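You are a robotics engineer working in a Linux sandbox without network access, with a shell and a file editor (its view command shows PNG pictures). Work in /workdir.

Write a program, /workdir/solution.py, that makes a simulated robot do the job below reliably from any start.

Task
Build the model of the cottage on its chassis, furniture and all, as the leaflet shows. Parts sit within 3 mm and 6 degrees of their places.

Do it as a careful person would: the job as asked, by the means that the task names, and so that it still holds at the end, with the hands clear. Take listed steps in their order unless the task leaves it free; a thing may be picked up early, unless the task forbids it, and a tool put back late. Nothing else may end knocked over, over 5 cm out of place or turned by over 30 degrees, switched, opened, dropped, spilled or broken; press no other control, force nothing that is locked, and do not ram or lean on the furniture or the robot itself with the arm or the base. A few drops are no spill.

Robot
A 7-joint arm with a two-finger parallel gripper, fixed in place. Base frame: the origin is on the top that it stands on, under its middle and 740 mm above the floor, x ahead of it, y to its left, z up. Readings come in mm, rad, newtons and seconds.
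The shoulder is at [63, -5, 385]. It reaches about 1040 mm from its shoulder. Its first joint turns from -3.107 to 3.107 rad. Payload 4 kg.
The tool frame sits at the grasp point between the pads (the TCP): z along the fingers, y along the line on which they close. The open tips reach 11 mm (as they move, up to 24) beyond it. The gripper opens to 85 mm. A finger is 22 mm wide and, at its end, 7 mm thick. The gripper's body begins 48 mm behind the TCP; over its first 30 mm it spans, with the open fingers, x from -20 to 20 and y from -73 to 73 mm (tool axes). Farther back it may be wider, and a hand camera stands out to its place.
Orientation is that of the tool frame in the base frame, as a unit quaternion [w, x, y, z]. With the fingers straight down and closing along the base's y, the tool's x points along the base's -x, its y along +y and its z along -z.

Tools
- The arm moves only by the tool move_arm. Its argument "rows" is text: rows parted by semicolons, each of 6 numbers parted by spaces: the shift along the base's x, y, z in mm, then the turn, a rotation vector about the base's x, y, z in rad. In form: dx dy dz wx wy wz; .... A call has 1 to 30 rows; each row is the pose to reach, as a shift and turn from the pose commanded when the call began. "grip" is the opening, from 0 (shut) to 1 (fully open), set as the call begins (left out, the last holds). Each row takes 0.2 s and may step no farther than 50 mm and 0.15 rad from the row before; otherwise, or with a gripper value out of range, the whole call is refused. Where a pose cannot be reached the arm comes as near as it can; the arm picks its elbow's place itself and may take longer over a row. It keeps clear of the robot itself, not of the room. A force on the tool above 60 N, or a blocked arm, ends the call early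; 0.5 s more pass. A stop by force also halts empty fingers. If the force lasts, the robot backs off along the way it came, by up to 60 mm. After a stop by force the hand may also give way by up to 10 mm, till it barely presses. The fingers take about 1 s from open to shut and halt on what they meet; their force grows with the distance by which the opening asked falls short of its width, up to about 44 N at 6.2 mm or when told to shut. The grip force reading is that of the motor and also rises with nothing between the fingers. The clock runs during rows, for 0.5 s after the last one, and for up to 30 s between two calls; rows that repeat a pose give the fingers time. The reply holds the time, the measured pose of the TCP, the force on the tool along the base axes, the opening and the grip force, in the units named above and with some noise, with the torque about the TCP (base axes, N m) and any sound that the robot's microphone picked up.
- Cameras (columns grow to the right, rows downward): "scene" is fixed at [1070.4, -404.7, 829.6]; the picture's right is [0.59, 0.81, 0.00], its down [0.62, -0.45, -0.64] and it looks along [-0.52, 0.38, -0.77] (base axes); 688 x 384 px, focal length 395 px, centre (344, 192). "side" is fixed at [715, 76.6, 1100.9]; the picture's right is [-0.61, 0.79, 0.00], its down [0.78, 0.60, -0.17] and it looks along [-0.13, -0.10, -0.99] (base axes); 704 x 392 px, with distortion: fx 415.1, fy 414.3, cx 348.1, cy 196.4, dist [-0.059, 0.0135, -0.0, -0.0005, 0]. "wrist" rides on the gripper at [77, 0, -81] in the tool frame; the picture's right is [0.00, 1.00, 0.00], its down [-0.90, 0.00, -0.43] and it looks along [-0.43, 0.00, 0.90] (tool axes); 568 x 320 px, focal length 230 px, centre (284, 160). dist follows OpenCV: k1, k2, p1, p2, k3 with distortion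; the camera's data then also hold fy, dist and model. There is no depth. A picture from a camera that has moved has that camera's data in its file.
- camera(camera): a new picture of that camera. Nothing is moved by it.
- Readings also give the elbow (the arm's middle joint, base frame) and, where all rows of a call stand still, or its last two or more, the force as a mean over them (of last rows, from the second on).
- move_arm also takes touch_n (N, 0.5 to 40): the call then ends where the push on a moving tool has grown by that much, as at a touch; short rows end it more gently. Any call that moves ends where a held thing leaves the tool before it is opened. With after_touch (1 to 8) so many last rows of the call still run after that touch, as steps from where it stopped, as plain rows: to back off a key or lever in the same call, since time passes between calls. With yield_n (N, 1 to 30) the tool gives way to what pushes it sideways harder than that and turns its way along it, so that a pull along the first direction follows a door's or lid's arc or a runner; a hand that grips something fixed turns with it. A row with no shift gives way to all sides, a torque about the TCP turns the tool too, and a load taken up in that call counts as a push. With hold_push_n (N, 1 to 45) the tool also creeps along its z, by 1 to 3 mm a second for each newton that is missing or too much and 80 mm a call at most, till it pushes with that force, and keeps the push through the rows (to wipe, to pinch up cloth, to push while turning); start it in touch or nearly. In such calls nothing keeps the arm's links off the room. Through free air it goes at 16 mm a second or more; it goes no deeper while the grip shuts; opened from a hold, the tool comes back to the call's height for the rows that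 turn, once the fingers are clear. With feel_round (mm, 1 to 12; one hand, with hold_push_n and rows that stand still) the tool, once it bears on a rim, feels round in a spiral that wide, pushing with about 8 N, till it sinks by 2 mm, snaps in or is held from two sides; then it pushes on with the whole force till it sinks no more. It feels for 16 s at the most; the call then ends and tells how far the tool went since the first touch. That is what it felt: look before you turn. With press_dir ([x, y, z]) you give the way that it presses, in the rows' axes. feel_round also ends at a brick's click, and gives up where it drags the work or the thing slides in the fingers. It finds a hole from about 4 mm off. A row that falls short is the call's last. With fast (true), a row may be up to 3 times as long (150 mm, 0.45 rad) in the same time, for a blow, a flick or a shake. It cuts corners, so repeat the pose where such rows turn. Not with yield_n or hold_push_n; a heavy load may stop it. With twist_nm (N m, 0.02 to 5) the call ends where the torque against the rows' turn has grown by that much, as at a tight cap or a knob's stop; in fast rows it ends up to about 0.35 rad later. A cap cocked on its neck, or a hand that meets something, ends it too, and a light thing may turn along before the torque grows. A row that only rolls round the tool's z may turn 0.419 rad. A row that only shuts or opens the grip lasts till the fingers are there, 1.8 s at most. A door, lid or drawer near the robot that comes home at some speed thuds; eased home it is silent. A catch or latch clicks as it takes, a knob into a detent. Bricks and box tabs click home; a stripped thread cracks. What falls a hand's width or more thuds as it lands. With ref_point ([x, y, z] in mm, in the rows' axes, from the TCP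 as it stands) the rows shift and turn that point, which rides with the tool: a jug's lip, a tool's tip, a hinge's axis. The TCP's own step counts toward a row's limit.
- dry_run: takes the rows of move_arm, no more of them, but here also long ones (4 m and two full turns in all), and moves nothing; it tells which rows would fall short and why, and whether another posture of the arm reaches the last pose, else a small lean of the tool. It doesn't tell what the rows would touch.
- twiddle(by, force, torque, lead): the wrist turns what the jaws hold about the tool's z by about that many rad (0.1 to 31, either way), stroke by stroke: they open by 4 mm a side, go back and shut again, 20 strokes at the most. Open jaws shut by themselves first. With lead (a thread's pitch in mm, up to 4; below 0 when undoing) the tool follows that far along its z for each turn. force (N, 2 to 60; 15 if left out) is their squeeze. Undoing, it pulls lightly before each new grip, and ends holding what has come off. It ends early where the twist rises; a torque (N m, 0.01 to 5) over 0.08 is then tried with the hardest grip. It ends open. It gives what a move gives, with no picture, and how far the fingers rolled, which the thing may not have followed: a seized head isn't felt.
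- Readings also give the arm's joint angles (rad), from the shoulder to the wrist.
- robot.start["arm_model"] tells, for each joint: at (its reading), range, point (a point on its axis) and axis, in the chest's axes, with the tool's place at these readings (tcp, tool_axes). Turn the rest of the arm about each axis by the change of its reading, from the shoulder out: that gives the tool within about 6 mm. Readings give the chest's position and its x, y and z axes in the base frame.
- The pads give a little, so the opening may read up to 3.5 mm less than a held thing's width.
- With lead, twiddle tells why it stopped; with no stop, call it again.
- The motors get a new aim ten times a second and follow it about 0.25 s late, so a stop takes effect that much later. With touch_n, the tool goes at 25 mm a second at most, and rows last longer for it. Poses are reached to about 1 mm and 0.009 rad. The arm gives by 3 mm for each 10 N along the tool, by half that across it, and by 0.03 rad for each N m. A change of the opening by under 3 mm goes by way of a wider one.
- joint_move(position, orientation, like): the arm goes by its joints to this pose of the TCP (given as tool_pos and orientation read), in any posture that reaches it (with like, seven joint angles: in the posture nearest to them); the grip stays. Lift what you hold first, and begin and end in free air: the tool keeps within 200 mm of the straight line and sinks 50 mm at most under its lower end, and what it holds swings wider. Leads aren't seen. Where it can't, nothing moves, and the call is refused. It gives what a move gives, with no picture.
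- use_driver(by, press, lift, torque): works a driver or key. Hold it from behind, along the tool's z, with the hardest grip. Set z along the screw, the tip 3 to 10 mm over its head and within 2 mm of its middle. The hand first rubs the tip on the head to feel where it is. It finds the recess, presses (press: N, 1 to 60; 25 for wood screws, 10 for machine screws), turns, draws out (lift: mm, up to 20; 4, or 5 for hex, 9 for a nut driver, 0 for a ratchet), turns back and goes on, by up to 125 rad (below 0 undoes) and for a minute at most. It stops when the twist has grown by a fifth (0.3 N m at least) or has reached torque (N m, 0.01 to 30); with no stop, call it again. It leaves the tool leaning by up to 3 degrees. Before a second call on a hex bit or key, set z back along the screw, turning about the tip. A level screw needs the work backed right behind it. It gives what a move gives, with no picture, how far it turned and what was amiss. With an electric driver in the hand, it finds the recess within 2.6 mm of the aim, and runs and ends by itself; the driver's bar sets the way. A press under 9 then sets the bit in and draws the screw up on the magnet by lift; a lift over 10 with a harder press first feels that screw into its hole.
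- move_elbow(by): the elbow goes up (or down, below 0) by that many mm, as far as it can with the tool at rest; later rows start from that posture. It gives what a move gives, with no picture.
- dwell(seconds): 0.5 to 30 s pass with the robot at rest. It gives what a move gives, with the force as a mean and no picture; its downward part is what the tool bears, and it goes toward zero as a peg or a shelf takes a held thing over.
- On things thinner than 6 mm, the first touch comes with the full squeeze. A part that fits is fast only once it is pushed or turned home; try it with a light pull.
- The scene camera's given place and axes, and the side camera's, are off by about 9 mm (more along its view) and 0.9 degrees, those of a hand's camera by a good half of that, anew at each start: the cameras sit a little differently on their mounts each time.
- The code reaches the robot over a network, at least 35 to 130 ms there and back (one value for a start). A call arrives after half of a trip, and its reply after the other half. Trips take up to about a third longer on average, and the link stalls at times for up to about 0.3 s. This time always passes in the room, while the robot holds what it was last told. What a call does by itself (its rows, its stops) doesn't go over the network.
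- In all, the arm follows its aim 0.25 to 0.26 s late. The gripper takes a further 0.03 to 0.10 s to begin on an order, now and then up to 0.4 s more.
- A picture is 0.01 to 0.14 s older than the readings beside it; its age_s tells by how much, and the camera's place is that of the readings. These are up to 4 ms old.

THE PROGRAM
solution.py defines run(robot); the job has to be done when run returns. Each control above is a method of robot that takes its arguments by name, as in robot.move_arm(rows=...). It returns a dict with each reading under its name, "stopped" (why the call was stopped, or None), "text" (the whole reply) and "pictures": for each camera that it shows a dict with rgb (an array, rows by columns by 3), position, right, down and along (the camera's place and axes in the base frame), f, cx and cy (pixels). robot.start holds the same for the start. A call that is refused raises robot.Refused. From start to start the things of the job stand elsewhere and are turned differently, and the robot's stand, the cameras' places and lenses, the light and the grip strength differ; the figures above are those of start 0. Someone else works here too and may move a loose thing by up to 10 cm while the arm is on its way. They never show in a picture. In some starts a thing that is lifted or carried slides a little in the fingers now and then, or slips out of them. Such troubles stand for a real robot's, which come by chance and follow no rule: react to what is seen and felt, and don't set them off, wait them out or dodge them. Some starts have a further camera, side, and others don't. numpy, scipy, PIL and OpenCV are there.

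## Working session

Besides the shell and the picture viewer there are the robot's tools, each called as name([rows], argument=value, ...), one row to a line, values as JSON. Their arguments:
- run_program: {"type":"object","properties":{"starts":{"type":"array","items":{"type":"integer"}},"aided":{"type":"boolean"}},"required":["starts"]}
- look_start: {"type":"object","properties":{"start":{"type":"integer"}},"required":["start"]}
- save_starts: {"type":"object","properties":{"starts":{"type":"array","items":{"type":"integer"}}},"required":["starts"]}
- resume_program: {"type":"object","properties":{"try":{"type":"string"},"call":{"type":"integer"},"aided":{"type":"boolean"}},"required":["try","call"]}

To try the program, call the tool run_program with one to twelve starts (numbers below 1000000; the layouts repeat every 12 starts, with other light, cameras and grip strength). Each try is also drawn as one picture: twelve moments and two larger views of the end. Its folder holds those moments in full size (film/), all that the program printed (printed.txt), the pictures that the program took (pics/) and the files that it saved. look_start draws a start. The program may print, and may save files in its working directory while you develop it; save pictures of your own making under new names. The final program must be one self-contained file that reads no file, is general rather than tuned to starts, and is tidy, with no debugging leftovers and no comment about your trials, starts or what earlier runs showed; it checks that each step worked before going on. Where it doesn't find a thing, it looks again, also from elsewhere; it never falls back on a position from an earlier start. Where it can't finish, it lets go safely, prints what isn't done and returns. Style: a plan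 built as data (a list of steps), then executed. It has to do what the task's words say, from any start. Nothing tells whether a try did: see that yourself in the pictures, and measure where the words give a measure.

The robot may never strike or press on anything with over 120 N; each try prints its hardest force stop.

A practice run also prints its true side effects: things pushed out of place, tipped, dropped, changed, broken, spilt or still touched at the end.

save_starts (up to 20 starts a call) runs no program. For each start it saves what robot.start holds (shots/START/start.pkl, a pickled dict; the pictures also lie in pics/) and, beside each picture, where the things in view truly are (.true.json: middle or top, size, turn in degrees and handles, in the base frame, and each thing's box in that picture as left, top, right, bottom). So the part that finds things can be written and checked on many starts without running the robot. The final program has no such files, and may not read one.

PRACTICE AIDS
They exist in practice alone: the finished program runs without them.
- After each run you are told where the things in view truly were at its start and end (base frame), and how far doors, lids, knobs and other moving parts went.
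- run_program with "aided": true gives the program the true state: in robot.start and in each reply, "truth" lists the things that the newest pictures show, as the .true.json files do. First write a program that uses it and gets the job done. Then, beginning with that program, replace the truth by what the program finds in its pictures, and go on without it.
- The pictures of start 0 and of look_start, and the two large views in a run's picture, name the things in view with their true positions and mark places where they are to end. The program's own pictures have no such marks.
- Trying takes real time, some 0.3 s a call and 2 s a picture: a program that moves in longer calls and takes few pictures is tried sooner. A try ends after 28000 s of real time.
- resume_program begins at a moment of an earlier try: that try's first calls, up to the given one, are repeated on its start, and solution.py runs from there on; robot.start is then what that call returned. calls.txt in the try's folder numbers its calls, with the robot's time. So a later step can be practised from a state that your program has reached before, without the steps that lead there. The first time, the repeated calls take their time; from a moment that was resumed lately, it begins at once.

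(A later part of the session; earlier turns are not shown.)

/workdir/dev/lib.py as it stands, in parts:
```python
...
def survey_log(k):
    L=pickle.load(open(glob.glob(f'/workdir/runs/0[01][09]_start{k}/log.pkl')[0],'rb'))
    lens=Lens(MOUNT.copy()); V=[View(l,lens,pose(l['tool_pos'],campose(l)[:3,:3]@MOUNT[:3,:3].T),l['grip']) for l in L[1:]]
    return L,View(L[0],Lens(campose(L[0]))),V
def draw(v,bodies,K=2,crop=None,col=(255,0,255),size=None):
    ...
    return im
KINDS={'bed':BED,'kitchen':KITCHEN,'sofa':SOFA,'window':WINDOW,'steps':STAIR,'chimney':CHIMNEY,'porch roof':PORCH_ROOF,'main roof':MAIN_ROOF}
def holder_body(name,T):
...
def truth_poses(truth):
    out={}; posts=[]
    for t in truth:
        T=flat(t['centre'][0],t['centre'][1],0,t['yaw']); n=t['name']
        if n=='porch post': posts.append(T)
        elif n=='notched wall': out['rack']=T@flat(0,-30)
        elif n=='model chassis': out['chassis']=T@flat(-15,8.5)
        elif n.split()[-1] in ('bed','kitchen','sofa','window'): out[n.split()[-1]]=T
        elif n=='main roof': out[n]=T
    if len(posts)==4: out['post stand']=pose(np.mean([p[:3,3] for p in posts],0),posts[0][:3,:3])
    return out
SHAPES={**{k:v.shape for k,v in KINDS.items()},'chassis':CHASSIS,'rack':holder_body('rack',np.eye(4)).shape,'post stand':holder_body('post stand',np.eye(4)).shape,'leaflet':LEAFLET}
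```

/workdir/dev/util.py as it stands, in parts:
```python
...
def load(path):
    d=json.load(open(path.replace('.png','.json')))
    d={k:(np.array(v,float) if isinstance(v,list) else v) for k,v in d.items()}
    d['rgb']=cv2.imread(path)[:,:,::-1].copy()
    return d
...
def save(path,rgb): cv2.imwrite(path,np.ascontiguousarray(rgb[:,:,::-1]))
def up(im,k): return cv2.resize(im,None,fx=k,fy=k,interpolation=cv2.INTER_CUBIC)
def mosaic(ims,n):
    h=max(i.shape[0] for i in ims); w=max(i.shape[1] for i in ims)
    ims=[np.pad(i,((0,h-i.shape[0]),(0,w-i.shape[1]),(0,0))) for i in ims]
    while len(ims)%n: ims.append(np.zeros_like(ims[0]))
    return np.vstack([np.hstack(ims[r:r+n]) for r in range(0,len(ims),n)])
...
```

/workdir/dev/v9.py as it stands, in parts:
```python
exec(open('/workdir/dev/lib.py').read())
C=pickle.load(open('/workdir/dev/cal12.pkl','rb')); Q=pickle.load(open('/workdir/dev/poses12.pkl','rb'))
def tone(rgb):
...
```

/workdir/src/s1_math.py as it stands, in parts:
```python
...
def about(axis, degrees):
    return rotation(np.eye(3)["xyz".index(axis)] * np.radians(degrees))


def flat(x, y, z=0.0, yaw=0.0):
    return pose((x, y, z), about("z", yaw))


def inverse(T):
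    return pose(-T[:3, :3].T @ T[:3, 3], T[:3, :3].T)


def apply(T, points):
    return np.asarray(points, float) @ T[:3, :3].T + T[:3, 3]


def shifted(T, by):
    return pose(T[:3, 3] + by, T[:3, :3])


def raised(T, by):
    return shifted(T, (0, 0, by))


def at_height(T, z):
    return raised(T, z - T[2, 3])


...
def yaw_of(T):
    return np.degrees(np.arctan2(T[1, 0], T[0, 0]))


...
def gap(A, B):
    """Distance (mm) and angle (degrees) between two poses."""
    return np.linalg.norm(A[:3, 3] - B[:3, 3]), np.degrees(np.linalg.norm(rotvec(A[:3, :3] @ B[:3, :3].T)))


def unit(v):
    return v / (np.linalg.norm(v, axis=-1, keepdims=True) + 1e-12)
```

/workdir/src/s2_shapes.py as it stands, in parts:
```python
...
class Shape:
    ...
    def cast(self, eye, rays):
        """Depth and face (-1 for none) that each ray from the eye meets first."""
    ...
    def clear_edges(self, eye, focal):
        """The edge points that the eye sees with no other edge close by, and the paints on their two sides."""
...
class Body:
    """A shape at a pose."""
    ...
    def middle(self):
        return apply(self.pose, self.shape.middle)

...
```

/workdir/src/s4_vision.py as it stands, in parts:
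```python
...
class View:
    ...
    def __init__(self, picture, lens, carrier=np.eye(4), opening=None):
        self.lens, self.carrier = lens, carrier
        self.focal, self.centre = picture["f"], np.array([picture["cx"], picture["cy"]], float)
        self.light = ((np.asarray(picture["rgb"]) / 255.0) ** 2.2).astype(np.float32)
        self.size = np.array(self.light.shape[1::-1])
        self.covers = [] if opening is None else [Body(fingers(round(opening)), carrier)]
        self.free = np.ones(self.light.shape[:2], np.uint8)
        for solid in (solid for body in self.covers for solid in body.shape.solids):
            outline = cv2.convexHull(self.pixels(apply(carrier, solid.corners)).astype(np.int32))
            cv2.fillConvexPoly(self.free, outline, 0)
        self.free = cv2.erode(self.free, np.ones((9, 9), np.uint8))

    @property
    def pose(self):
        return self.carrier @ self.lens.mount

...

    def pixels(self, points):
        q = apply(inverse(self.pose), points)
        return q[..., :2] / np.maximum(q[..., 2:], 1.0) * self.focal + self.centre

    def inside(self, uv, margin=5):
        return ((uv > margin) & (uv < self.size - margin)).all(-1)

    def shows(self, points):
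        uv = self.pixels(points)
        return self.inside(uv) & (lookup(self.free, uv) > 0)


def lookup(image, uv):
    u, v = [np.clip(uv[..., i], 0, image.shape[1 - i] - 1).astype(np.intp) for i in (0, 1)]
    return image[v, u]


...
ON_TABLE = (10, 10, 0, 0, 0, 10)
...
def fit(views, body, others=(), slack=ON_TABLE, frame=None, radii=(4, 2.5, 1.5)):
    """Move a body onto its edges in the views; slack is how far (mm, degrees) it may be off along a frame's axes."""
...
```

```bash
cd /workdir
cat > src/s5_search.py <<'E'

# ---------------------------------------------------------------- finding things by their paints

# Middle and spread of each paint in (warmth, greenness, brightness): logarithms, relative to the deck's wood.
PAINTS = {
    "table": ((-1.05, -0.10, -0.75), (0.25, 0.10, 0.40)),
    "wood": ((0.03, 0.01, -0.50), (0.22, 0.10, 1.10)),
    "gravel": ((-0.52, -0.02, -0.60), (0.22, 0.10, 0.90)),
    "hole": ((-0.50, -0.10, -3.20), (1.50, 0.60, 1.40)),
    "white": ((-0.94, -0.08, 0.10), (0.25, 0.10, 0.90)),
    "glazing": ((-1.10, -0.10, -1.60), (0.60, 0.15, 1.60)),
    "counter": ((-0.10, 0.00, -1.50), (0.50, 0.12, 0.70)),
    "blue": ((-2.60, -0.13, -0.85), (0.55, 0.20, 0.80)),
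    "brown": ((0.65, -0.03, -1.70), (0.40, 0.12, 1.10)),
    "orange": ((1.30, 0.09, -1.30), (0.40, 0.13, 1.10)),
    "tile": ((-0.20, -0.30, -2.00), (0.40, 0.11, 1.00)),
    "stone": ((-0.85, -0.08, -1.90), (0.30, 0.10, 0.80)),
    "dark": ((-0.97, -0.13, -2.80), (0.35, 0.14, 1.20)),
    "green": ((-0.60, 0.35, -2.20), (0.50, 0.20, 1.00)),
    "lime": ((-0.88, 0.35, -0.70), (0.25, 0.13, 1.00)),
    "beige": ((-0.37, 0.00, -0.40), (0.22, 0.10, 0.90)),
    "cream": ((-0.45, -0.02, -0.50), (0.30, 0.10, 0.90)),
    "paper": ((-0.80, -0.04, -0.50), (0.16, 0.08, 0.80)),
}


def tones(light):
    red, green, blue = np.moveaxis(np.log(light + 0.003), -1, 0)
    return np.stack([red - blue, green - (red + blue) / 2, green], -1)


def balance(views, points, paint):
    """Set the camera's colour cast from points that are known to have a paint."""
    seen = [lookup(view.light, view.pixels(points[view.shows(points)])) for view in views]
    views[0].lens.cast = np.median(tones(np.vstack(seen)), axis=0) - PAINTS[paint][0]


class Canvas:
    """A view as evidence for and against the paints of one shape, without the pixels that other bodies take up."""

    def __init__(self, view, shape, others=()):
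        self.view = view
        self.names = sorted(set(shape.paints) & set(PAINTS))
        tone = tones(view.light) - view.lens.cast.astype(np.float32)
        like = {name: np.exp(-0.5 * (((tone - np.float32(PAINTS[name][0])) / np.float32(PAINTS[name][1])) ** 2).sum(-1))
                for name in [*self.names, "table"]}
        self.own = np.max([like[name] for name in self.names], axis=0) - like["table"]
        inner = [2 * like[name] / (like[name] + like["table"] + 0.15) - 1 for name in self.names]
        self.layers = np.stack([*inner, -np.max(inner, axis=0)], -1)
        self.free = view.free.copy()
        for body in others:
            view.blot(self.free, body)
        self.free[[0, -1]] = self.free[:, [0, -1]] = 0

    def samples(self, body, count):
        """Points on the body and just around its outline as this view shows it, with their layers and weights."""
        view, eye = self.view, apply(inverse(body.pose), self.view.eye)
        corners = view.pixels(apply(body.pose, body.shape.corners))
        low, high = corners.min(0).clip(-50, view.size), corners.max(0).clip(0, view.size + 50)
        step = max(np.sqrt(np.prod(high - low) / count), 1.0)
        grid = np.stack(np.meshgrid(*[np.arange(a - 2.5 * step, b + 2.5 * step, step) for a, b in zip(low, high)]), -1)
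        rays = view.rays(grid.reshape(-1, 2))
        depth, face = body.shape.cast(eye, rays @ body.pose[:3, :3])
        layer = np.array([self.names.index(p) if p in self.names else -1 for p in body.shape.paints])[face]
        hit = (face >= 0).reshape(grid.shape[:2]).astype(np.uint8)
        around = (cv2.dilate(hit, np.ones((5, 5), np.uint8)) > hit).ravel()
        layer[around], depth[around] = len(self.names), np.linalg.norm(body.middle - view.eye)
        keep = layer >= 0
        weight = np.bincount(layer[keep])[layer[keep]] ** -0.25
        return view.eye + rays[keep] * depth[keep, None], layer[keep], weight / max(weight.sum(), 1e-9)

    def judge(self, body, shifts, count=300):
        """The evidence for the body at each shift, and the share of it that this view shows there."""
        points, layer, weight = self.samples(body, count)
        uv = self.view.pixels(points + shifts[:, None]).clip(0, self.view.size - 1).astype(np.intp)
        free = self.free[uv[..., 1], uv[..., 0]] * weight
        return (self.layers[uv[..., 1], uv[..., 0], layer] * free).sum(1), free.sum(1)


def scan(canvases, shape, poses, shifts, count=300):
    """For each pose, its best shift and how well the paints agree there (-1 to 1); the best first."""
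    results = []
    for T in poses:
        evidence, shown = np.sum([canvas.judge(Body(shape, T), shifts, count) for canvas in canvases], axis=0)
        scores = evidence / (shown + 0.3)
        results.append((scores.max(), shifted(T, shifts[scores.argmax()])))
    return sorted(results, key=lambda result: -result[0])


def lattice(reach, step, axes=np.eye(3)[:2]):
    ticks = np.arange(-reach, reach + 1e-6, step)
    return np.array(list(itertools.product(ticks, ticks))) @ axes


def likely_spots(canvases, shape, area, count):
    """The spots of an area (a grid of points on the table) where the views show most of the shape's paints."""
    middles = area + (0, 0, shape.high[2] * 0.6)
    evidence, shown = np.zeros((2, *area.shape[:2]))
    for canvas in canvases:
        view = canvas.view
        distance = np.linalg.norm(middles - view.eye, axis=-1)
        blur = 0.3 * np.sqrt(np.prod((shape.high - shape.low)[:2])) * view.focal / max(view.eye[2] * 1.2, 1)
        uv = view.pixels(middles)
        weight = lookup(canvas.free, uv) / (1 + (distance / view.focal / 2) ** 4)
        evidence += lookup(cv2.GaussianBlur(canvas.own * canvas.free, (0, 0), blur), uv) * weight
        shown += weight
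    scores = evidence / (shown + 0.1 * shown.max() + 1e-9)
    peaks = np.argwhere((scores == maximum_filter(scores, 7)) & (scores > 0))
    return [area[tuple(peak)] for peak in sorted(peaks, key=lambda peak: -scores[tuple(peak)])[:count]]


@dataclass
class Find:
    pose: np.ndarray
    paints: float
    edges: float

    @property
    def score(self):
        return self.paints + self.edges


def best_views(canvases, middle, count):
    def cost(canvas):
        around = canvas.view.pixels(middle + lattice(15, 15))
        return np.linalg.norm(canvas.view.eye - middle) / canvas.view.focal / (lookup(canvas.free, around).mean() + 1e-3)
    ranked = sorted(canvases, key=cost)
    return [canvas for canvas in ranked[:count] if cost(canvas) < 2 * cost(ranked[0])]


def search(views, shape, area, others=(), symmetry=1, spots=8, slack=ON_TABLE, rests=(np.eye(4),)):
    """The best match for a shape that lies, in one of its resting poses, somewhere in the area; None if none."""
    canvases = [Canvas(view, shape, others) for view in views]
    reach = 8 + shape.radius / 5
    rough = []
    for spot in likely_spots(canvases, shape, area, spots):
        near = best_views(canvases, spot + (0, 0, shape.middle[2]), 3)
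        poses = [flat(*spot, yaw) @ pose(-apply(rest, shape.middle) * (1, 1, 0)) @ rest
                 for rest in rests for yaw in np.arange(0, 360 / symmetry, 15)]
        ranked = scan(near, shape, poses, lattice(reach, reach / 4), 150)
        other_way = [item for item in ranked if gap(item[1], ranked[0][1])[1] > 50]
        rough += [(score, T, near) for score, T in ranked[:1] + other_way[:1]]
    finds = []
    for _, T, near in sorted(rough, key=lambda item: -item[0])[:6]:
        turned = [pose(T[:3, 3], about("z", yaw) @ T[:3, :3]) for yaw in range(-9, 10, 3)]
        T = scan(near, shape, turned, lattice(reach / 3, reach / 12))[0][1]
        fitted = fit([canvas.view for canvas in near], Body(shape, T), others, slack, pose(T[:3, 3]))
        finds.append(Find(fitted.pose, scan(near, shape, [fitted.pose], np.zeros((1, 3)), 600)[0][0], fitted.share))
    return sorted(finds, key=lambda find: -find.score)


def patch(T, xs, ys, step=8):
    """A grid of points on the table, over these ranges of a pose's x and y."""
    x, y = np.meshgrid(np.arange(*xs, step), np.arange(*ys, step))
    return apply(at_height(T, 0), np.stack([x, y, 0 * x], -1))
E
python - <<'E'
s=open('src/s4_vision.py').read()
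s=s.replace('''        for solid in (solid for body in self.covers for solid in body.shape.solids):
            outline = cv2.convexHull(self.pixels(apply(carrier, solid.corners)).astype(np.int32))
            cv2.fillConvexPoly(self.free, outline, 0)
        self.free = cv2.erode(self.free, np.ones((9, 9), np.uint8))
''','''        for body in self.covers:
            self.blot(self.free, body)
''')
s=s.replace('''    def inside(self, uv''','''    def rays(self, uv):
        return unit(np.c_[(uv - self.centre) / self.focal, np.ones(len(uv))]) @ self.pose[:3, :3].T

    def blot(self, mask, body):
        """Clear the pixels of a mask that a body takes up, and a few around them."""
        for solid in body.shape.solids:
            outline = cv2.convexHull(self.pixels(apply(body.pose, solid.corners)).clip(-9e3, 9e3).astype(np.int32))
            cv2.fillConvexPoly(mask, outline, 0)
            cv2.polylines(mask, [outline], True, 0, 4)

    def inside(self, uv''')
open('src/s4_vision.py','w').write(s)
E
cat > dev/d1.py <<'E'
exec(open('/workdir/dev/lib.py').read())
C=pickle.load(open('/workdir/dev/cal12.pkl','rb')); Q=pickle.load(open('/workdir/dev/poses12.pkl','rb'))
SYM={'post stand':4,'chimney':4,'porch roof':2}
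ims=[]; out={}
for k in map(int,sys.argv[1:]):
    L,S,V=survey_log(k); V[0].lens.mount,H=C[k]; t=time.time()
    balance(V[:4],apply(H,lattice(30,10)*(.5,1,0)+(125,0,46)),'wood'); V[0].lens.cast+=(.03,.01,-.5)
    known=[Body(CHASSIS,H)]; area=patch(H,(-600,640),(-340,220)); s=f'{k}:'; out[k]={'chassis':H}
    for n in ('rack','main roof','post stand','porch roof','bed','sofa','steps','window','kitchen','chimney'):
        F=search(V,SHAPES[n],area,known,SYM.get(n,1)); f=F[0]
        e=gap(f.pose,Q[k][n]) if n in Q[k] else (0,0); ok=e[0]<2 and (e[1]+3)%(360/SYM.get(n,1))<6
        far=[g.score for g in F if gap(g.pose,f.pose)[0]>20]+[0]; flip=[g.score for g in F if gap(g.pose,f.pose)[0]<=20 and (gap(g.pose,f.pose)[1]+20)%(360/SYM.get(n,1))>40]+[0]
        s+=f' {n[:6]}{"" if ok else " BAD"} {f.paints:.2f}+{f.edges:.2f} ({max(far):.1f},{max(flip):.1f})'
        b=Body(SHAPES[n],f.pose); known.append(b); out[k][n]=f.pose
        v=min([v for v in V if v.shows(b.middle)] or V,key=lambda v:np.linalg.norm(v.eye-b.middle))
        ims.append(draw(v,[b],crop=b,size=150))
    print(s,round(time.time()-t))
    pickle.dump(out[k],open(f'/tmp/found{k}.pkl','wb'))
save(f'/tmp/d{sys.argv[1]}.png',mosaic(ims,10))
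E
export OMP_NUM_THREADS=1 OPENBLAS_NUM_THREADS=1; (python dev/d1.py 0 1 2 3 4 5 > /tmp/o1 2>&1 &  python dev/d1.py 6 7 8 9 10 11 >/tmp/o2 2>&1; wait); cat /tmp/o1 /tmp/o2; python -c "
import cv2,numpy as np
a=[cv2.imread(f'/tmp/d{i}.png') for i in (0,6)]; w=min(x.shape[1] for x in a); cv2.imwrite('/tmp/a.png',np.vstack([x[:,:w] for x in a]))"
```

```text
0: rack 0.49+0.60 (0.0,0.2) main r BAD -0.22+0.07 (0.0,0.0) post s 0.52+0.77 (0.3,0.0) porch  0.56+0.62 (0.6,0.3) bed 0.29+0.68 (0.4,0.2) sofa 0.58+0.68 (0.2,0.7) steps 0.50+0.80 (0.3,0.6) window BAD 0.06+0.02 (0.1,0.0) kitche BAD 0.01+0.21 (0.1,0.2) chimne 0.22+0.19 (0.3,0.0) 41
1: rack 0.51+0.71 (0.1,0.2) main r BAD 0.04+0.38 (0.0,0.4) post s 0.60+0.81 (0.2,0.0) porch  0.66+0.73 (0.4,0.5) bed 0.33+0.71 (0.0,0.4) sofa 0.51+0.72 (0.2,0.8) steps 0.55+0.79 (0.4,0.7) window 0.07+0.69 (0.1,0.2) kitche BAD -0.00+0.25 (0.2,0.2) chimne 0.22+0.20 (0.4,0.4) 44
2: rack 0.48+0.71 (0.1,0.4) main r BAD -0.06+0.29 (0.1,0.2) post s 0.58+0.69 (0.2,0.0) porch  0.65+0.69 (1.1,0.0) bed 0.37+0.62 (0.0,0.3) sofa 0.59+0.72 (0.2,0.9) steps 0.52+0.82 (0.3,0.7) window 0.07+0.44 (0.1,0.3) kitche 0.13+0.55 (0.2,0.3) chimne 0.23+0.14 (0.3,0.0) 36
3: rack 0.46+0.71 (0.0,0.1) main r 0.26+0.69 (0.2,0.8) post s 0.60+0.80 (0.2,0.0) porch  0.63+0.67 (0.5,0.5) bed 0.32+0.67 (0.1,0.3) sofa 0.55+0.66 (0.1,0.9) steps 0.55+0.78 (0.3,0.7) window 0.16+0.64 (0.3,0.4) kitche BAD 0.02+0.21 (0.2,0.2) chimne 0.14+0.21 (0.3,0.0) 32
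4: rack 0.34+0.76 (0.1,0.0) main r BAD -0.26+0.12 (0.0,0.0) post s 0.61+0.84 (0.1,0.0) porch  0.68+0.69 (0.8,0.5) bed 0.31+0.72 (0.0,0.5) sofa 0.58+0.77 (0.3,1.0) steps 0.51+0.76 (0.4,0.7) window BAD -0.02+0.02 (0.0,0.0) kitche BAD 0.00+0.29 (0.3,0.3) chimne 0.16+0.21 (0.3,0.3) 30
5: rack 0.36+0.70 (0.0,0.2) main r BAD -0.21+0.15 (0.0,0.0) post s 0.66+0.82 (0.2,0.0) porch  0.64+0.72 (1.0,0.0) bed 0.37+0.77 (0.1,0.4) sofa 0.49+0.77 (0.4,0.9) steps 0.51+0.87 (0.3,0.8) window 0.11+0.73 (0.1,0.3) kitche 0.22+0.62 (0.5,0.0) chimne 0.22+0.14 (0.3,0.0) 35
6: rack 0.46+0.70 (0.0,0.6) main r BAD -0.06+0.14 (0.0,0.0) post s 0.56+0.79 (0.2,0.0) porch  0.64+0.63 (1.0,0.0) bed 0.35+0.65 (0.0,0.2) sofa 0.53+0.64 (0.4,0.9) steps 0.49+0.86 (0.4,0.7) window 0.09+0.65 (0.0,0.4) kitche 0.18+0.57 (0.3,0.0) chimne 0.22+0.10 (0.3,0.0) 44
7: rack 0.46+0.75 (0.0,0.2) main r BAD 0.03+0.19 (0.0,0.0) post s 0.55+0.76 (0.3,0.0) porch  0.67+0.83 (0.7,0.4) bed 0.30+0.67 (0.0,0.6) sofa 0.55+0.67 (0.4,0.9) steps 0.48+0.79 (0.5,0.6) window 0.11+0.66 (0.3,0.3) kitche 0.03+0.61 (0.3,0.1) chimne 0.19+0.12 (0.3,0.0) 48
8: rack 0.47+0.79 (0.0,0.3) main r BAD 0.05+0.49 (0.0,0.5) post s 0.51+0.83 (0.1,0.0) porch  0.66+0.78 (1.1,0.4) bed 0.31+0.65 (0.1,0.3) sofa 0.41+0.70 (0.4,0.8) steps 0.51+0.81 (0.4,0.8) window 0.09+0.70 (0.3,0.4) kitche 0.06+0.61 (0.4,0.3) chimne 0.32+0.87 (0.4,0.0) 35
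9: rack 0.46+0.68 (0.0,0.2) main r BAD 0.01+0.15 (0.1,0.0) post s 0.61+0.80 (0.2,0.0) porch  0.68+0.65 (0.9,0.3) bed 0.36+0.72 (0.0,0.2) sofa 0.57+0.71 (0.3,1.0) steps 0.53+0.75 (0.4,0.6) window 0.16+0.55 (0.2,0.4) kitche BAD 0.03+0.23 (0.3,0.3) chimne 0.17+0.11 (0.2,0.0) 33
10: rack 0.54+0.78 (0.2,0.5) main r BAD -0.13+0.10 (0.0,0.0) post s 0.56+0.80 (0.3,0.0) porch  0.64+0.77 (0.7,0.6) bed 0.30+0.67 (0.1,0.4) sofa 0.51+0.70 (0.0,0.9) steps 0.53+0.89 (0.4,1.0) window BAD 0.08+0.24 (0.3,0.2) kitche 0.07+0.57 (0.2,0.3) chimne 0.13+0.20 (0.3,0.0) 31
11: rack 0.49+0.71 (0.0,0.2) main r 0.35+0.65 (0.0,0.8) post s 0.61+0.82 (0.3,0.0) porch  0.58+0.66 (0.5,0.0) bed 0.29+0.68 (0.1,0.4) sofa 0.54+0.75 (0.0,0.9) steps 0.58+0.80 (0.4,0.7) window BAD 0.05+0.18 (0.1,0.1) kitche BAD -0.11+0.05 (0.0,0.0) chimne 0.13+0.25 (0.3,0.3) 34
```

View /tmp/a.png

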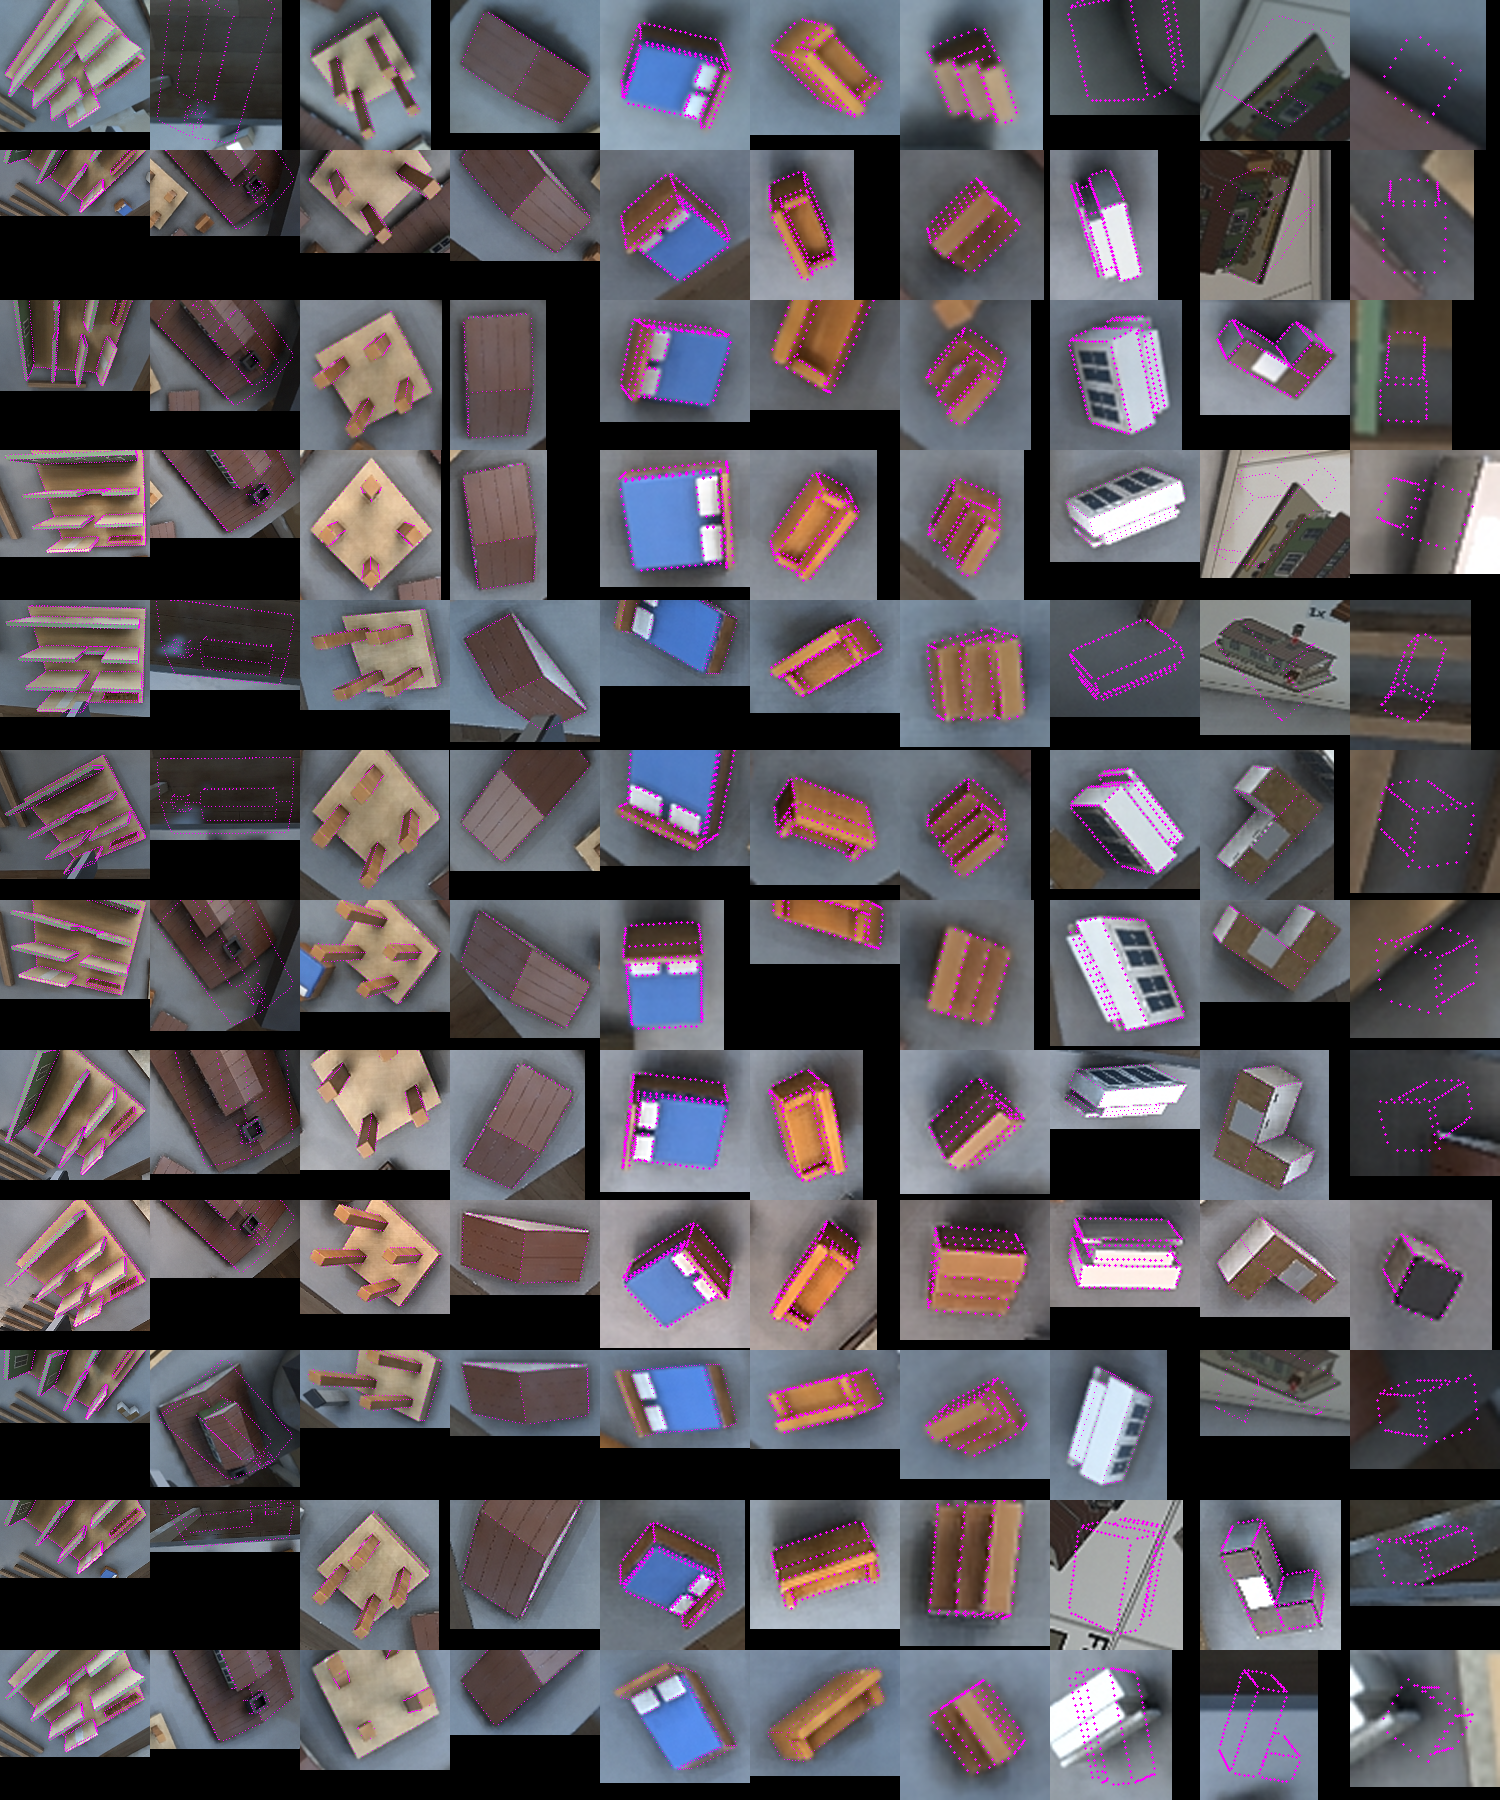

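```bash
cd /workdir; python - <<'E'
s=open('src/s5_search.py').read()
a=s.index('def likely_spots'); 
s=s[:a]+'''@dataclass
class Area:
    """A rectangle of the table: ranges along the x and y of a pose."""
    frame: np.ndarray
    xs: tuple
    ys: tuple


def grain(view):
    """For each pixel, the doubled direction of the level edge that it would show, as long as the edge is strong."""
    smooth = cv2.GaussianBlur(np.log(view.light + 0.02), (0, 0), 0.7)
    gx, gy = cv2.Sobel(smooth, -1, 1, 0) / 8, cv2.Sobel(smooth, -1, 0, 1) / 8
    channel = (gx ** 2 + gy ** 2).argmax(2)[..., None]
    gx, gy = [np.take_along_axis(g, channel, 2)[..., 0] for g in (gx, gy)]
    x, y = np.meshgrid(*[(np.arange(n) + 0.5 - c) / view.focal for n, c in zip(view.size, view.centre)])
    normal = np.stack([gx, gy, -gx * x - gy * y], -1) @ (view.pose[0, :3] + 1j * view.pose[1, :3])
    power = gx ** 2 + gy ** 2
    return (normal / (np.abs(normal) + 1e-9)) ** 2 * power / (power + 0.07 ** 2)


def grain_at_levels(canvases, frame, size, cell, levels):
    """The views' mean edge directions on level planes, in the cells of a grid that starts at the frame."""
    total, shown = np.zeros((len(levels), *size[::-1], 2), np.float32), np.zeros((len(levels), *size[::-1]), np.float32)
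    for canvas in canvases:
        view = canvas.view
        turned = view.grain * canvas.free * np.exp(-2j * np.radians(yaw_of(frame)))
        blur = max(0.5 * cell * view.focal / view.eye[2] / 1.3, 0.7)
        sharpness = (view.rays(np.argwhere(np.ones_like(canvas.free))[:, ::-1])[:, 2].clip(None, 0) * view.focal / view.eye[2]) ** 2
        layers = cv2.GaussianBlur(np.dstack([turned.real, turned.imag, canvas.free]).astype(np.float32), (0, 0), blur)
        layers *= sharpness.reshape(*canvas.free.shape, 1).astype(np.float32)
        lens = np.array([[view.focal, 0, view.centre[0] - 0.5], [0, view.focal, view.centre[1] - 0.5], [0, 0, 1]])
        for i, z in enumerate(levels):
            to_picture = lens @ (inverse(view.pose) @ raised(frame, z))[:3][:, [0, 1, 3]] * (cell, cell, 1)
            plan = cv2.warpPerspective(layers, to_picture, size, flags=cv2.INTER_LINEAR | cv2.WARP_INVERSE_MAP)
            plan *= (np.add.outer(np.arange(size[1]) * to_picture[2, 1], np.arange(size[0]) * to_picture[2, 0]) > -to_picture[2, 2])[..., None]
            total[i] += plan[..., :2]
            shown[i] += plan[..., 2]
    return total / (shown + 0.05)[..., None]


def outlines(canvases, shape, rest, area, symmetry, count):
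    """The poses in an area where the edges that a resting shape shows from above best follow those in the views."""
    rest = pose(-apply(rest, shape.middle) * (1, 1, 0)) @ rest
    picked = shape.clear_edges(apply(inverse(rest), (0, 0, 1e5)), 2e5)[0]
    points, tangents = apply(rest, shape.points[picked]), shape.tangents[picked] @ rest[:3, :3].T
    radius = np.hypot(points[:, 0], points[:, 1]).max()
    cell = 1.5 + radius / 25
    tiers, tier = np.unique(np.round(points[:, 2] / cell / 1.5), return_inverse=True)
    levels = np.bincount(tier, points[:, 2]) / np.bincount(tier)
    half = int(radius / cell) + 1
    frame = at_height(area.frame, 0) @ pose((area.xs[0] - half * cell, area.ys[0] - half * cell, 0))
    size = tuple(int((b - a) / cell) + 2 * half + 1 for a, b in (area.xs, area.ys))
    plans = grain_at_levels(canvases, frame, size, cell, levels)
    yaws = np.linspace(0, 360 / symmetry, int(4.5 * radius / cell / symmetry) + 1, endpoint=False)
    scores = []
    for yaw in yaws:
        R = about("z", yaw)
        cells = np.round(points @ R[:2].T / cell).astype(int) + half
        doubled = -unit(tangents[:, :2]).dot(R[0, :2] + 1j * R[1, :2]) ** 2 / len(points)
        kernels = np.zeros((len(levels), 2 * half + 1, 2 * half + 1, 2), np.float32)
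        np.add.at(kernels, (tier, cells[:, 1], cells[:, 0]), np.c_[doubled.real, doubled.imag])
        scores.append(sum(cv2.matchTemplate(plan, kernel, cv2.TM_CCORR) for plan, kernel in zip(plans, kernels)))
    scores = np.array(scores)
    peaks = np.argwhere(scores == maximum_filter(scores, 5, mode=("wrap", "nearest", "nearest")))
    peaks = peaks[np.argsort(-scores[tuple(peaks.T)])[:count]]
    return [(scores[k, j, i], frame @ flat((i + half) * cell, (j + half) * cell, 0, yaws[k]) @ rest) for k, j, i in peaks]


@dataclass
class Find:
    pose: np.ndarray
    paints: float
    edges: float

    @property
    def score(self):
        return self.paints + self.edges


def best_views(canvases, middle, count):
    def cost(canvas):
        around = canvas.view.pixels(middle + lattice(15, 15))
        return np.linalg.norm(canvas.view.eye - middle) / canvas.view.focal / (lookup(canvas.free, around).mean() + 1e-3)
    ranked = sorted(canvases, key=cost)
    return [canvas for canvas in ranked[:count] if cost(canvas) < 2 * cost(ranked[0])]


def search(views, shape, area, others=(), symmetry=1, slack=ON_TABLE, rests=(np.eye(4),)):
    """The best matches for a shape that lies, in one of its resting poses, somewhere in the area."""
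    canvases = [Canvas(view, shape, others) for view in views]
    rough = []
    for rest in rests:
        for score, T in outlines(canvases, shape, rest, area, symmetry, 20):
            near = best_views(canvases, apply(T, shape.middle), 3)
            rough.append((2 * score + scan(near, shape, [T], np.zeros((1, 3)))[0][0], T, near, score))
    finds = []
    search.rough=rough
    for _, T, near, _ in sorted(rough, key=lambda item: -item[0])[:4]:
        fitted = fit([canvas.view for canvas in near], Body(shape, T), others, slack, pose(T[:3, 3]))
        finds.append(Find(fitted.pose, scan(near, shape, [fitted.pose], np.zeros((1, 3)), 600)[0][0], fitted.share))
    return sorted(finds, key=lambda find: -find.score)
'''
s=s.replace('''        self.own = np.max([like[name] for name in self.names], axis=0) - like["table"]
''','')
open('src/s5_search.py','w').write(s)
s=open('src/s4_vision.py').read()
s=s.replace('''    def pixels(self''','''    @functools.cached_property
    def grain(self):
        return grain(self)

    def pixels(self''')
open('src/s4_vision.py','w').write(s)
s=open('dev/d1.py').read()
s=s.replace("patch(H,","Area(H,").replace("""        b=Body(SHAPES[n],f.pose)""","""        R=search.rough; i=int(np.argmin([gap(r[1],f.pose)[0]+gap(r[1],f.pose)[1]/3 for r in R])); s+=f' #{i} {R[i][3]:.2f}/{max([r[3] for r in R if gap(r[1],f.pose)[0]>20]+[0]):.2f}'
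        b=Body(SHAPES[n],f.pose)""")
open('dev/d1.py','w').write(s)
E
cat > dev/d1.sh <<'E'
cd /workdir; export OMP_NUM_THREADS=1 OPENBLAS_NUM_THREADS=1; (python dev/d1.py 0 1 2 3 4 5 > /tmp/o1 2>&1 &  python dev/d1.py 6 7 8 9 10 11 >/tmp/o2 2>&1; wait); cat /tmp/o1 /tmp/o2; python -c "
import cv2,numpy as np
a=[cv2.imread(f'/tmp/d{i}.png') for i in (0,6)]; w=min(x.shape[1] for x in a); cv2.imwrite('/tmp/a.png',np.vstack([x[:,:w] for x in a]))"
E
bash dev/d1.sh
```

```text
0: rack 0.49+0.60 (0.4,0.4) #0 0.35/0.24 main r 0.34+0.50 (0.1,0.7) #0 0.35/0.30 post s 0.52+0.78 (0.4,0.0) #0 0.22/0.09 porch  0.56+0.62 (0.9,0.0) #0 0.52/0.26 bed 0.29+0.68 (0.0,0.0) #0 0.62/0.44 sofa 0.59+0.68 (0.2,0.5) #0 0.43/0.31 steps 0.50+0.80 (0.3,0.7) #0 0.48/0.41 window BAD -0.11+0.43 (0.3,0.0) #0 0.42/0.41 kitche BAD -0.01+0.43 (0.3,0.0) #0 0.34/0.24 chimne 0.22+0.65 (0.2,0.0) #0 0.58/0.36 49
1: rack 0.51+0.71 (0.5,0.3) #0 0.32/0.23 main r 0.17+0.59 (0.1,0.6) #2 0.25/0.28 post s 0.60+0.81 (0.5,0.0) #0 0.21/0.10 porch  0.66+0.73 (0.8,0.0) #0 0.56/0.26 bed 0.33+0.70 (0.2,0.0) #12 0.44/0.47 sofa 0.51+0.72 (0.1,0.5) #0 0.50/0.29 steps 0.55+0.79 (0.0,0.8) #0 0.50/0.41 window 0.08+0.68 (0.4,0.0) #4 0.39/0.41 kitche 0.19+0.60 (0.3,0.0) #0 0.43/0.23 chimne 0.23+0.72 (0.5,0.3) #0 0.73/0.28 51
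2: rack 0.48+0.71 (0.4,0.3) #0 0.36/0.24 main r 0.23+0.57 (0.6,0.6) #0 0.31/0.29 post s 0.58+0.68 (0.3,0.0) #0 0.19/0.09 porch  0.65+0.69 (0.7,0.0) #0 0.51/0.27 bed 0.37+0.62 (0.0,0.0) #0 0.55/0.43 sofa 0.59+0.72 (0.1,0.5) #0 0.53/0.33 steps 0.52+0.82 (0.2,0.5) #0 0.50/0.39 window BAD -0.07+0.34 (0.2,0.0) #2 0.39/0.40 kitche 0.13+0.55 (0.3,0.0) #0 0.38/0.30 chimne 0.24+0.74 (0.5,0.0) #0 0.62/0.35 47
3: rack 0.46+0.71 (0.4,0.3) #0 0.35/0.24 main r 0.32+0.58 (0.0,0.8) #0 0.32/0.28 post s 0.59+0.82 (0.4,0.0) #0 0.23/0.11 porch  0.65+0.75 (0.8,0.0) #0 0.57/0.26 bed 0.31+0.70 (0.0,0.0) #0 0.59/0.46 sofa 0.55+0.66 (0.2,0.3) #0 0.51/0.35 steps 0.55+0.78 (0.2,0.7) #0 0.57/0.44 window BAD -0.09+0.25 (0.1,0.0) #8 0.40/0.43 kitche -0.02+0.62 (0.3,0.0) #0 0.37/0.29 chimne 0.24+0.68 (0.5,0.0) #0 0.73/0.37 46
4: rack 0.36+0.76 (0.4,0.3) #0 0.33/0.24 main r 0.42+0.66 (0.5,0.9) #0 0.31/0.27 post s 0.60+0.84 (0.6,0.0) #0 0.19/0.10 porch  0.69+0.69 (1.1,0.0) #0 0.45/0.26 bed 0.29+0.75 (0.0,0.0) #0 0.51/0.46 sofa 0.58+0.77 (0.3,0.6) #0 0.50/0.30 steps 0.51+0.76 (0.3,0.6) #0 0.49/0.40 window BAD -0.10+0.48 (0.2,0.0) #2 0.41/0.42 kitche 0.04+0.51 (0.2,0.0) #0 0.37/0.22 chimne 0.16+0.85 (0.3,0.0) #0 0.72/0.31 53
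5: rack 0.36+0.70 (0.3,0.4) #0 0.36/0.24 main r 0.46+0.67 (0.7,0.9) #0 0.33/0.25 post s 0.66+0.82 (0.4,0.0) #0 0.19/0.09 porch  0.64+0.72 (0.9,0.0) #0 0.53/0.27 bed 0.37+0.76 (0.1,0.0) #0 0.68/0.44 sofa 0.49+0.77 (0.4,0.6) #1 0.33/0.32 steps 0.51+0.87 (0.1,0.6) #0 0.52/0.38 window BAD -0.08+0.30 (0.2,0.0) #4 0.41/0.42 kitche 0.06+0.52 (0.4,0.0) #0 0.43/0.24 chimne 0.30+0.75 (0.4,0.0) #0 0.71/0.31 56
6: rack 0.44+0.72 (0.6,0.4) #0 0.28/0.22 main r 0.33+0.70 (0.1,0.8) #0 0.34/0.25 post s 0.55+0.79 (0.5,0.0) #0 0.21/0.10 porch  0.64+0.63 (0.8,0.0) #0 0.49/0.27 bed 0.35+0.65 (0.1,0.0) #0 0.56/0.42 sofa 0.53+0.64 (0.2,0.5) #0 0.52/0.29 steps 0.49+0.86 (0.0,0.7) #0 0.50/0.38 window BAD -0.11+0.25 (0.1,0.0) #2 0.37/0.38 kitche 0.18+0.57 (0.3,0.0) #0 0.42/0.23 chimne 0.25+0.73 (0.6,0.3) #0 0.59/0.34 48
7: rack BAD 0.36+0.33 (0.5,0.5) #0 0.34/0.25 main r 0.21+0.74 (0.5,0.7) #0 0.33/0.24 post s 0.55+0.76 (0.6,0.0) #0 0.19/0.09 porch  0.67+0.83 (0.9,0.0) #0 0.55/0.29 bed 0.31+0.66 (0.2,0.0) #0 0.59/0.42 sofa 0.55+0.67 (0.1,0.6) #0 0.49/0.31 steps 0.48+0.78 (0.4,0.5) #0 0.51/0.38 window 0.11+0.66 (0.3,0.0) #0 0.36/0.35 kitche 0.04+0.61 (0.2,0.0) #0 0.42/0.25 chimne 0.16+0.77 (0.5,0.0) #0 0.69/0.38 47
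8: rack 0.47+0.79 (0.6,0.5) #0 0.34/0.23 main r 0.26+0.74 (0.1,0.8) #0 0.29/0.24 post s 0.52+0.84 (0.7,0.0) #0 0.18/0.11 porch  0.66+0.78 (0.9,0.0) #0 0.49/0.29 bed 0.31+0.65 (0.1,0.0) #0 0.62/0.47 sofa 0.41+0.70 (0.4,0.6) #0 0.54/0.34 steps 0.52+0.81 (0.5,0.6) #0 0.52/0.42 window BAD -0.03+0.41 (0.3,0.0) #3 0.38/0.38 kitche 0.06+0.61 (0.3,0.0) #0 0.38/0.26 chimne 0.32+0.86 (0.4,0.0) #0 0.63/0.29 47
9: rack 0.44+0.71 (0.3,0.3) #0 0.34/0.23 main r 0.22+0.61 (0.1,0.6) #0 0.37/0.28 post s 0.64+0.81 (0.5,0.0) #0 0.21/0.10 porch  0.68+0.65 (0.8,0.0) #0 0.48/0.27 bed 0.36+0.72 (0.0,0.0) #0 0.61/0.44 sofa 0.57+0.71 (0.1,0.6) #0 0.47/0.31 steps 0.53+0.75 (0.4,0.4) #0 0.49/0.39 window BAD -0.10+0.30 (0.1,0.0) #0 0.38/0.38 kitche 0.18+0.56 (0.4,0.0) #0 0.49/0.25 chimne 0.18+0.60 (0.5,0.0) #0 0.57/0.32 46
10: rack 0.54+0.78 (0.3,0.5) #0 0.34/0.23 main r 0.28+0.67 (0.1,0.7) #0 0.32/0.25 post s 0.55+0.80 (0.5,0.0) #0 0.17/0.09 porch  0.64+0.77 (0.9,0.0) #0 0.53/0.25 bed 0.29+0.66 (0.0,0.0) #0 0.57/0.47 sofa 0.51+0.70 (0.3,0.5) #0 0.48/0.31 steps 0.53+0.89 (0.2,1.0) #0 0.50/0.38 window 0.09+0.65 (0.2,0.0) #14 0.34/0.36 kitche 0.01+0.53 (0.3,0.0) #0 0.37/0.24 chimne 0.19+0.76 (0.6,0.0) #0 0.63/0.32 54
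11: rack 0.49+0.71 (0.4,0.5) #0 0.36/0.23 main r 0.35+0.65 (0.6,0.8) #0 0.35/0.31 post s 0.61+0.81 (0.4,0.0) #0 0.22/0.11 porch  0.62+0.68 (0.9,0.0) #0 0.54/0.28 bed 0.35+0.63 (0.1,0.0) #0 0.59/0.46 sofa 0.54+0.74 (0.5,0.6) #0 0.50/0.34 steps 0.58+0.80 (0.3,0.0) #3 0.42/0.46 window 0.03+0.69 (0.3,0.0) #2 0.38/0.40 kitche 0.26+0.51 (0.3,0.3) #0 0.45/0.25 chimne 0.19+0.78 (0.4,0.0) #0 0.57/0.29 56
```

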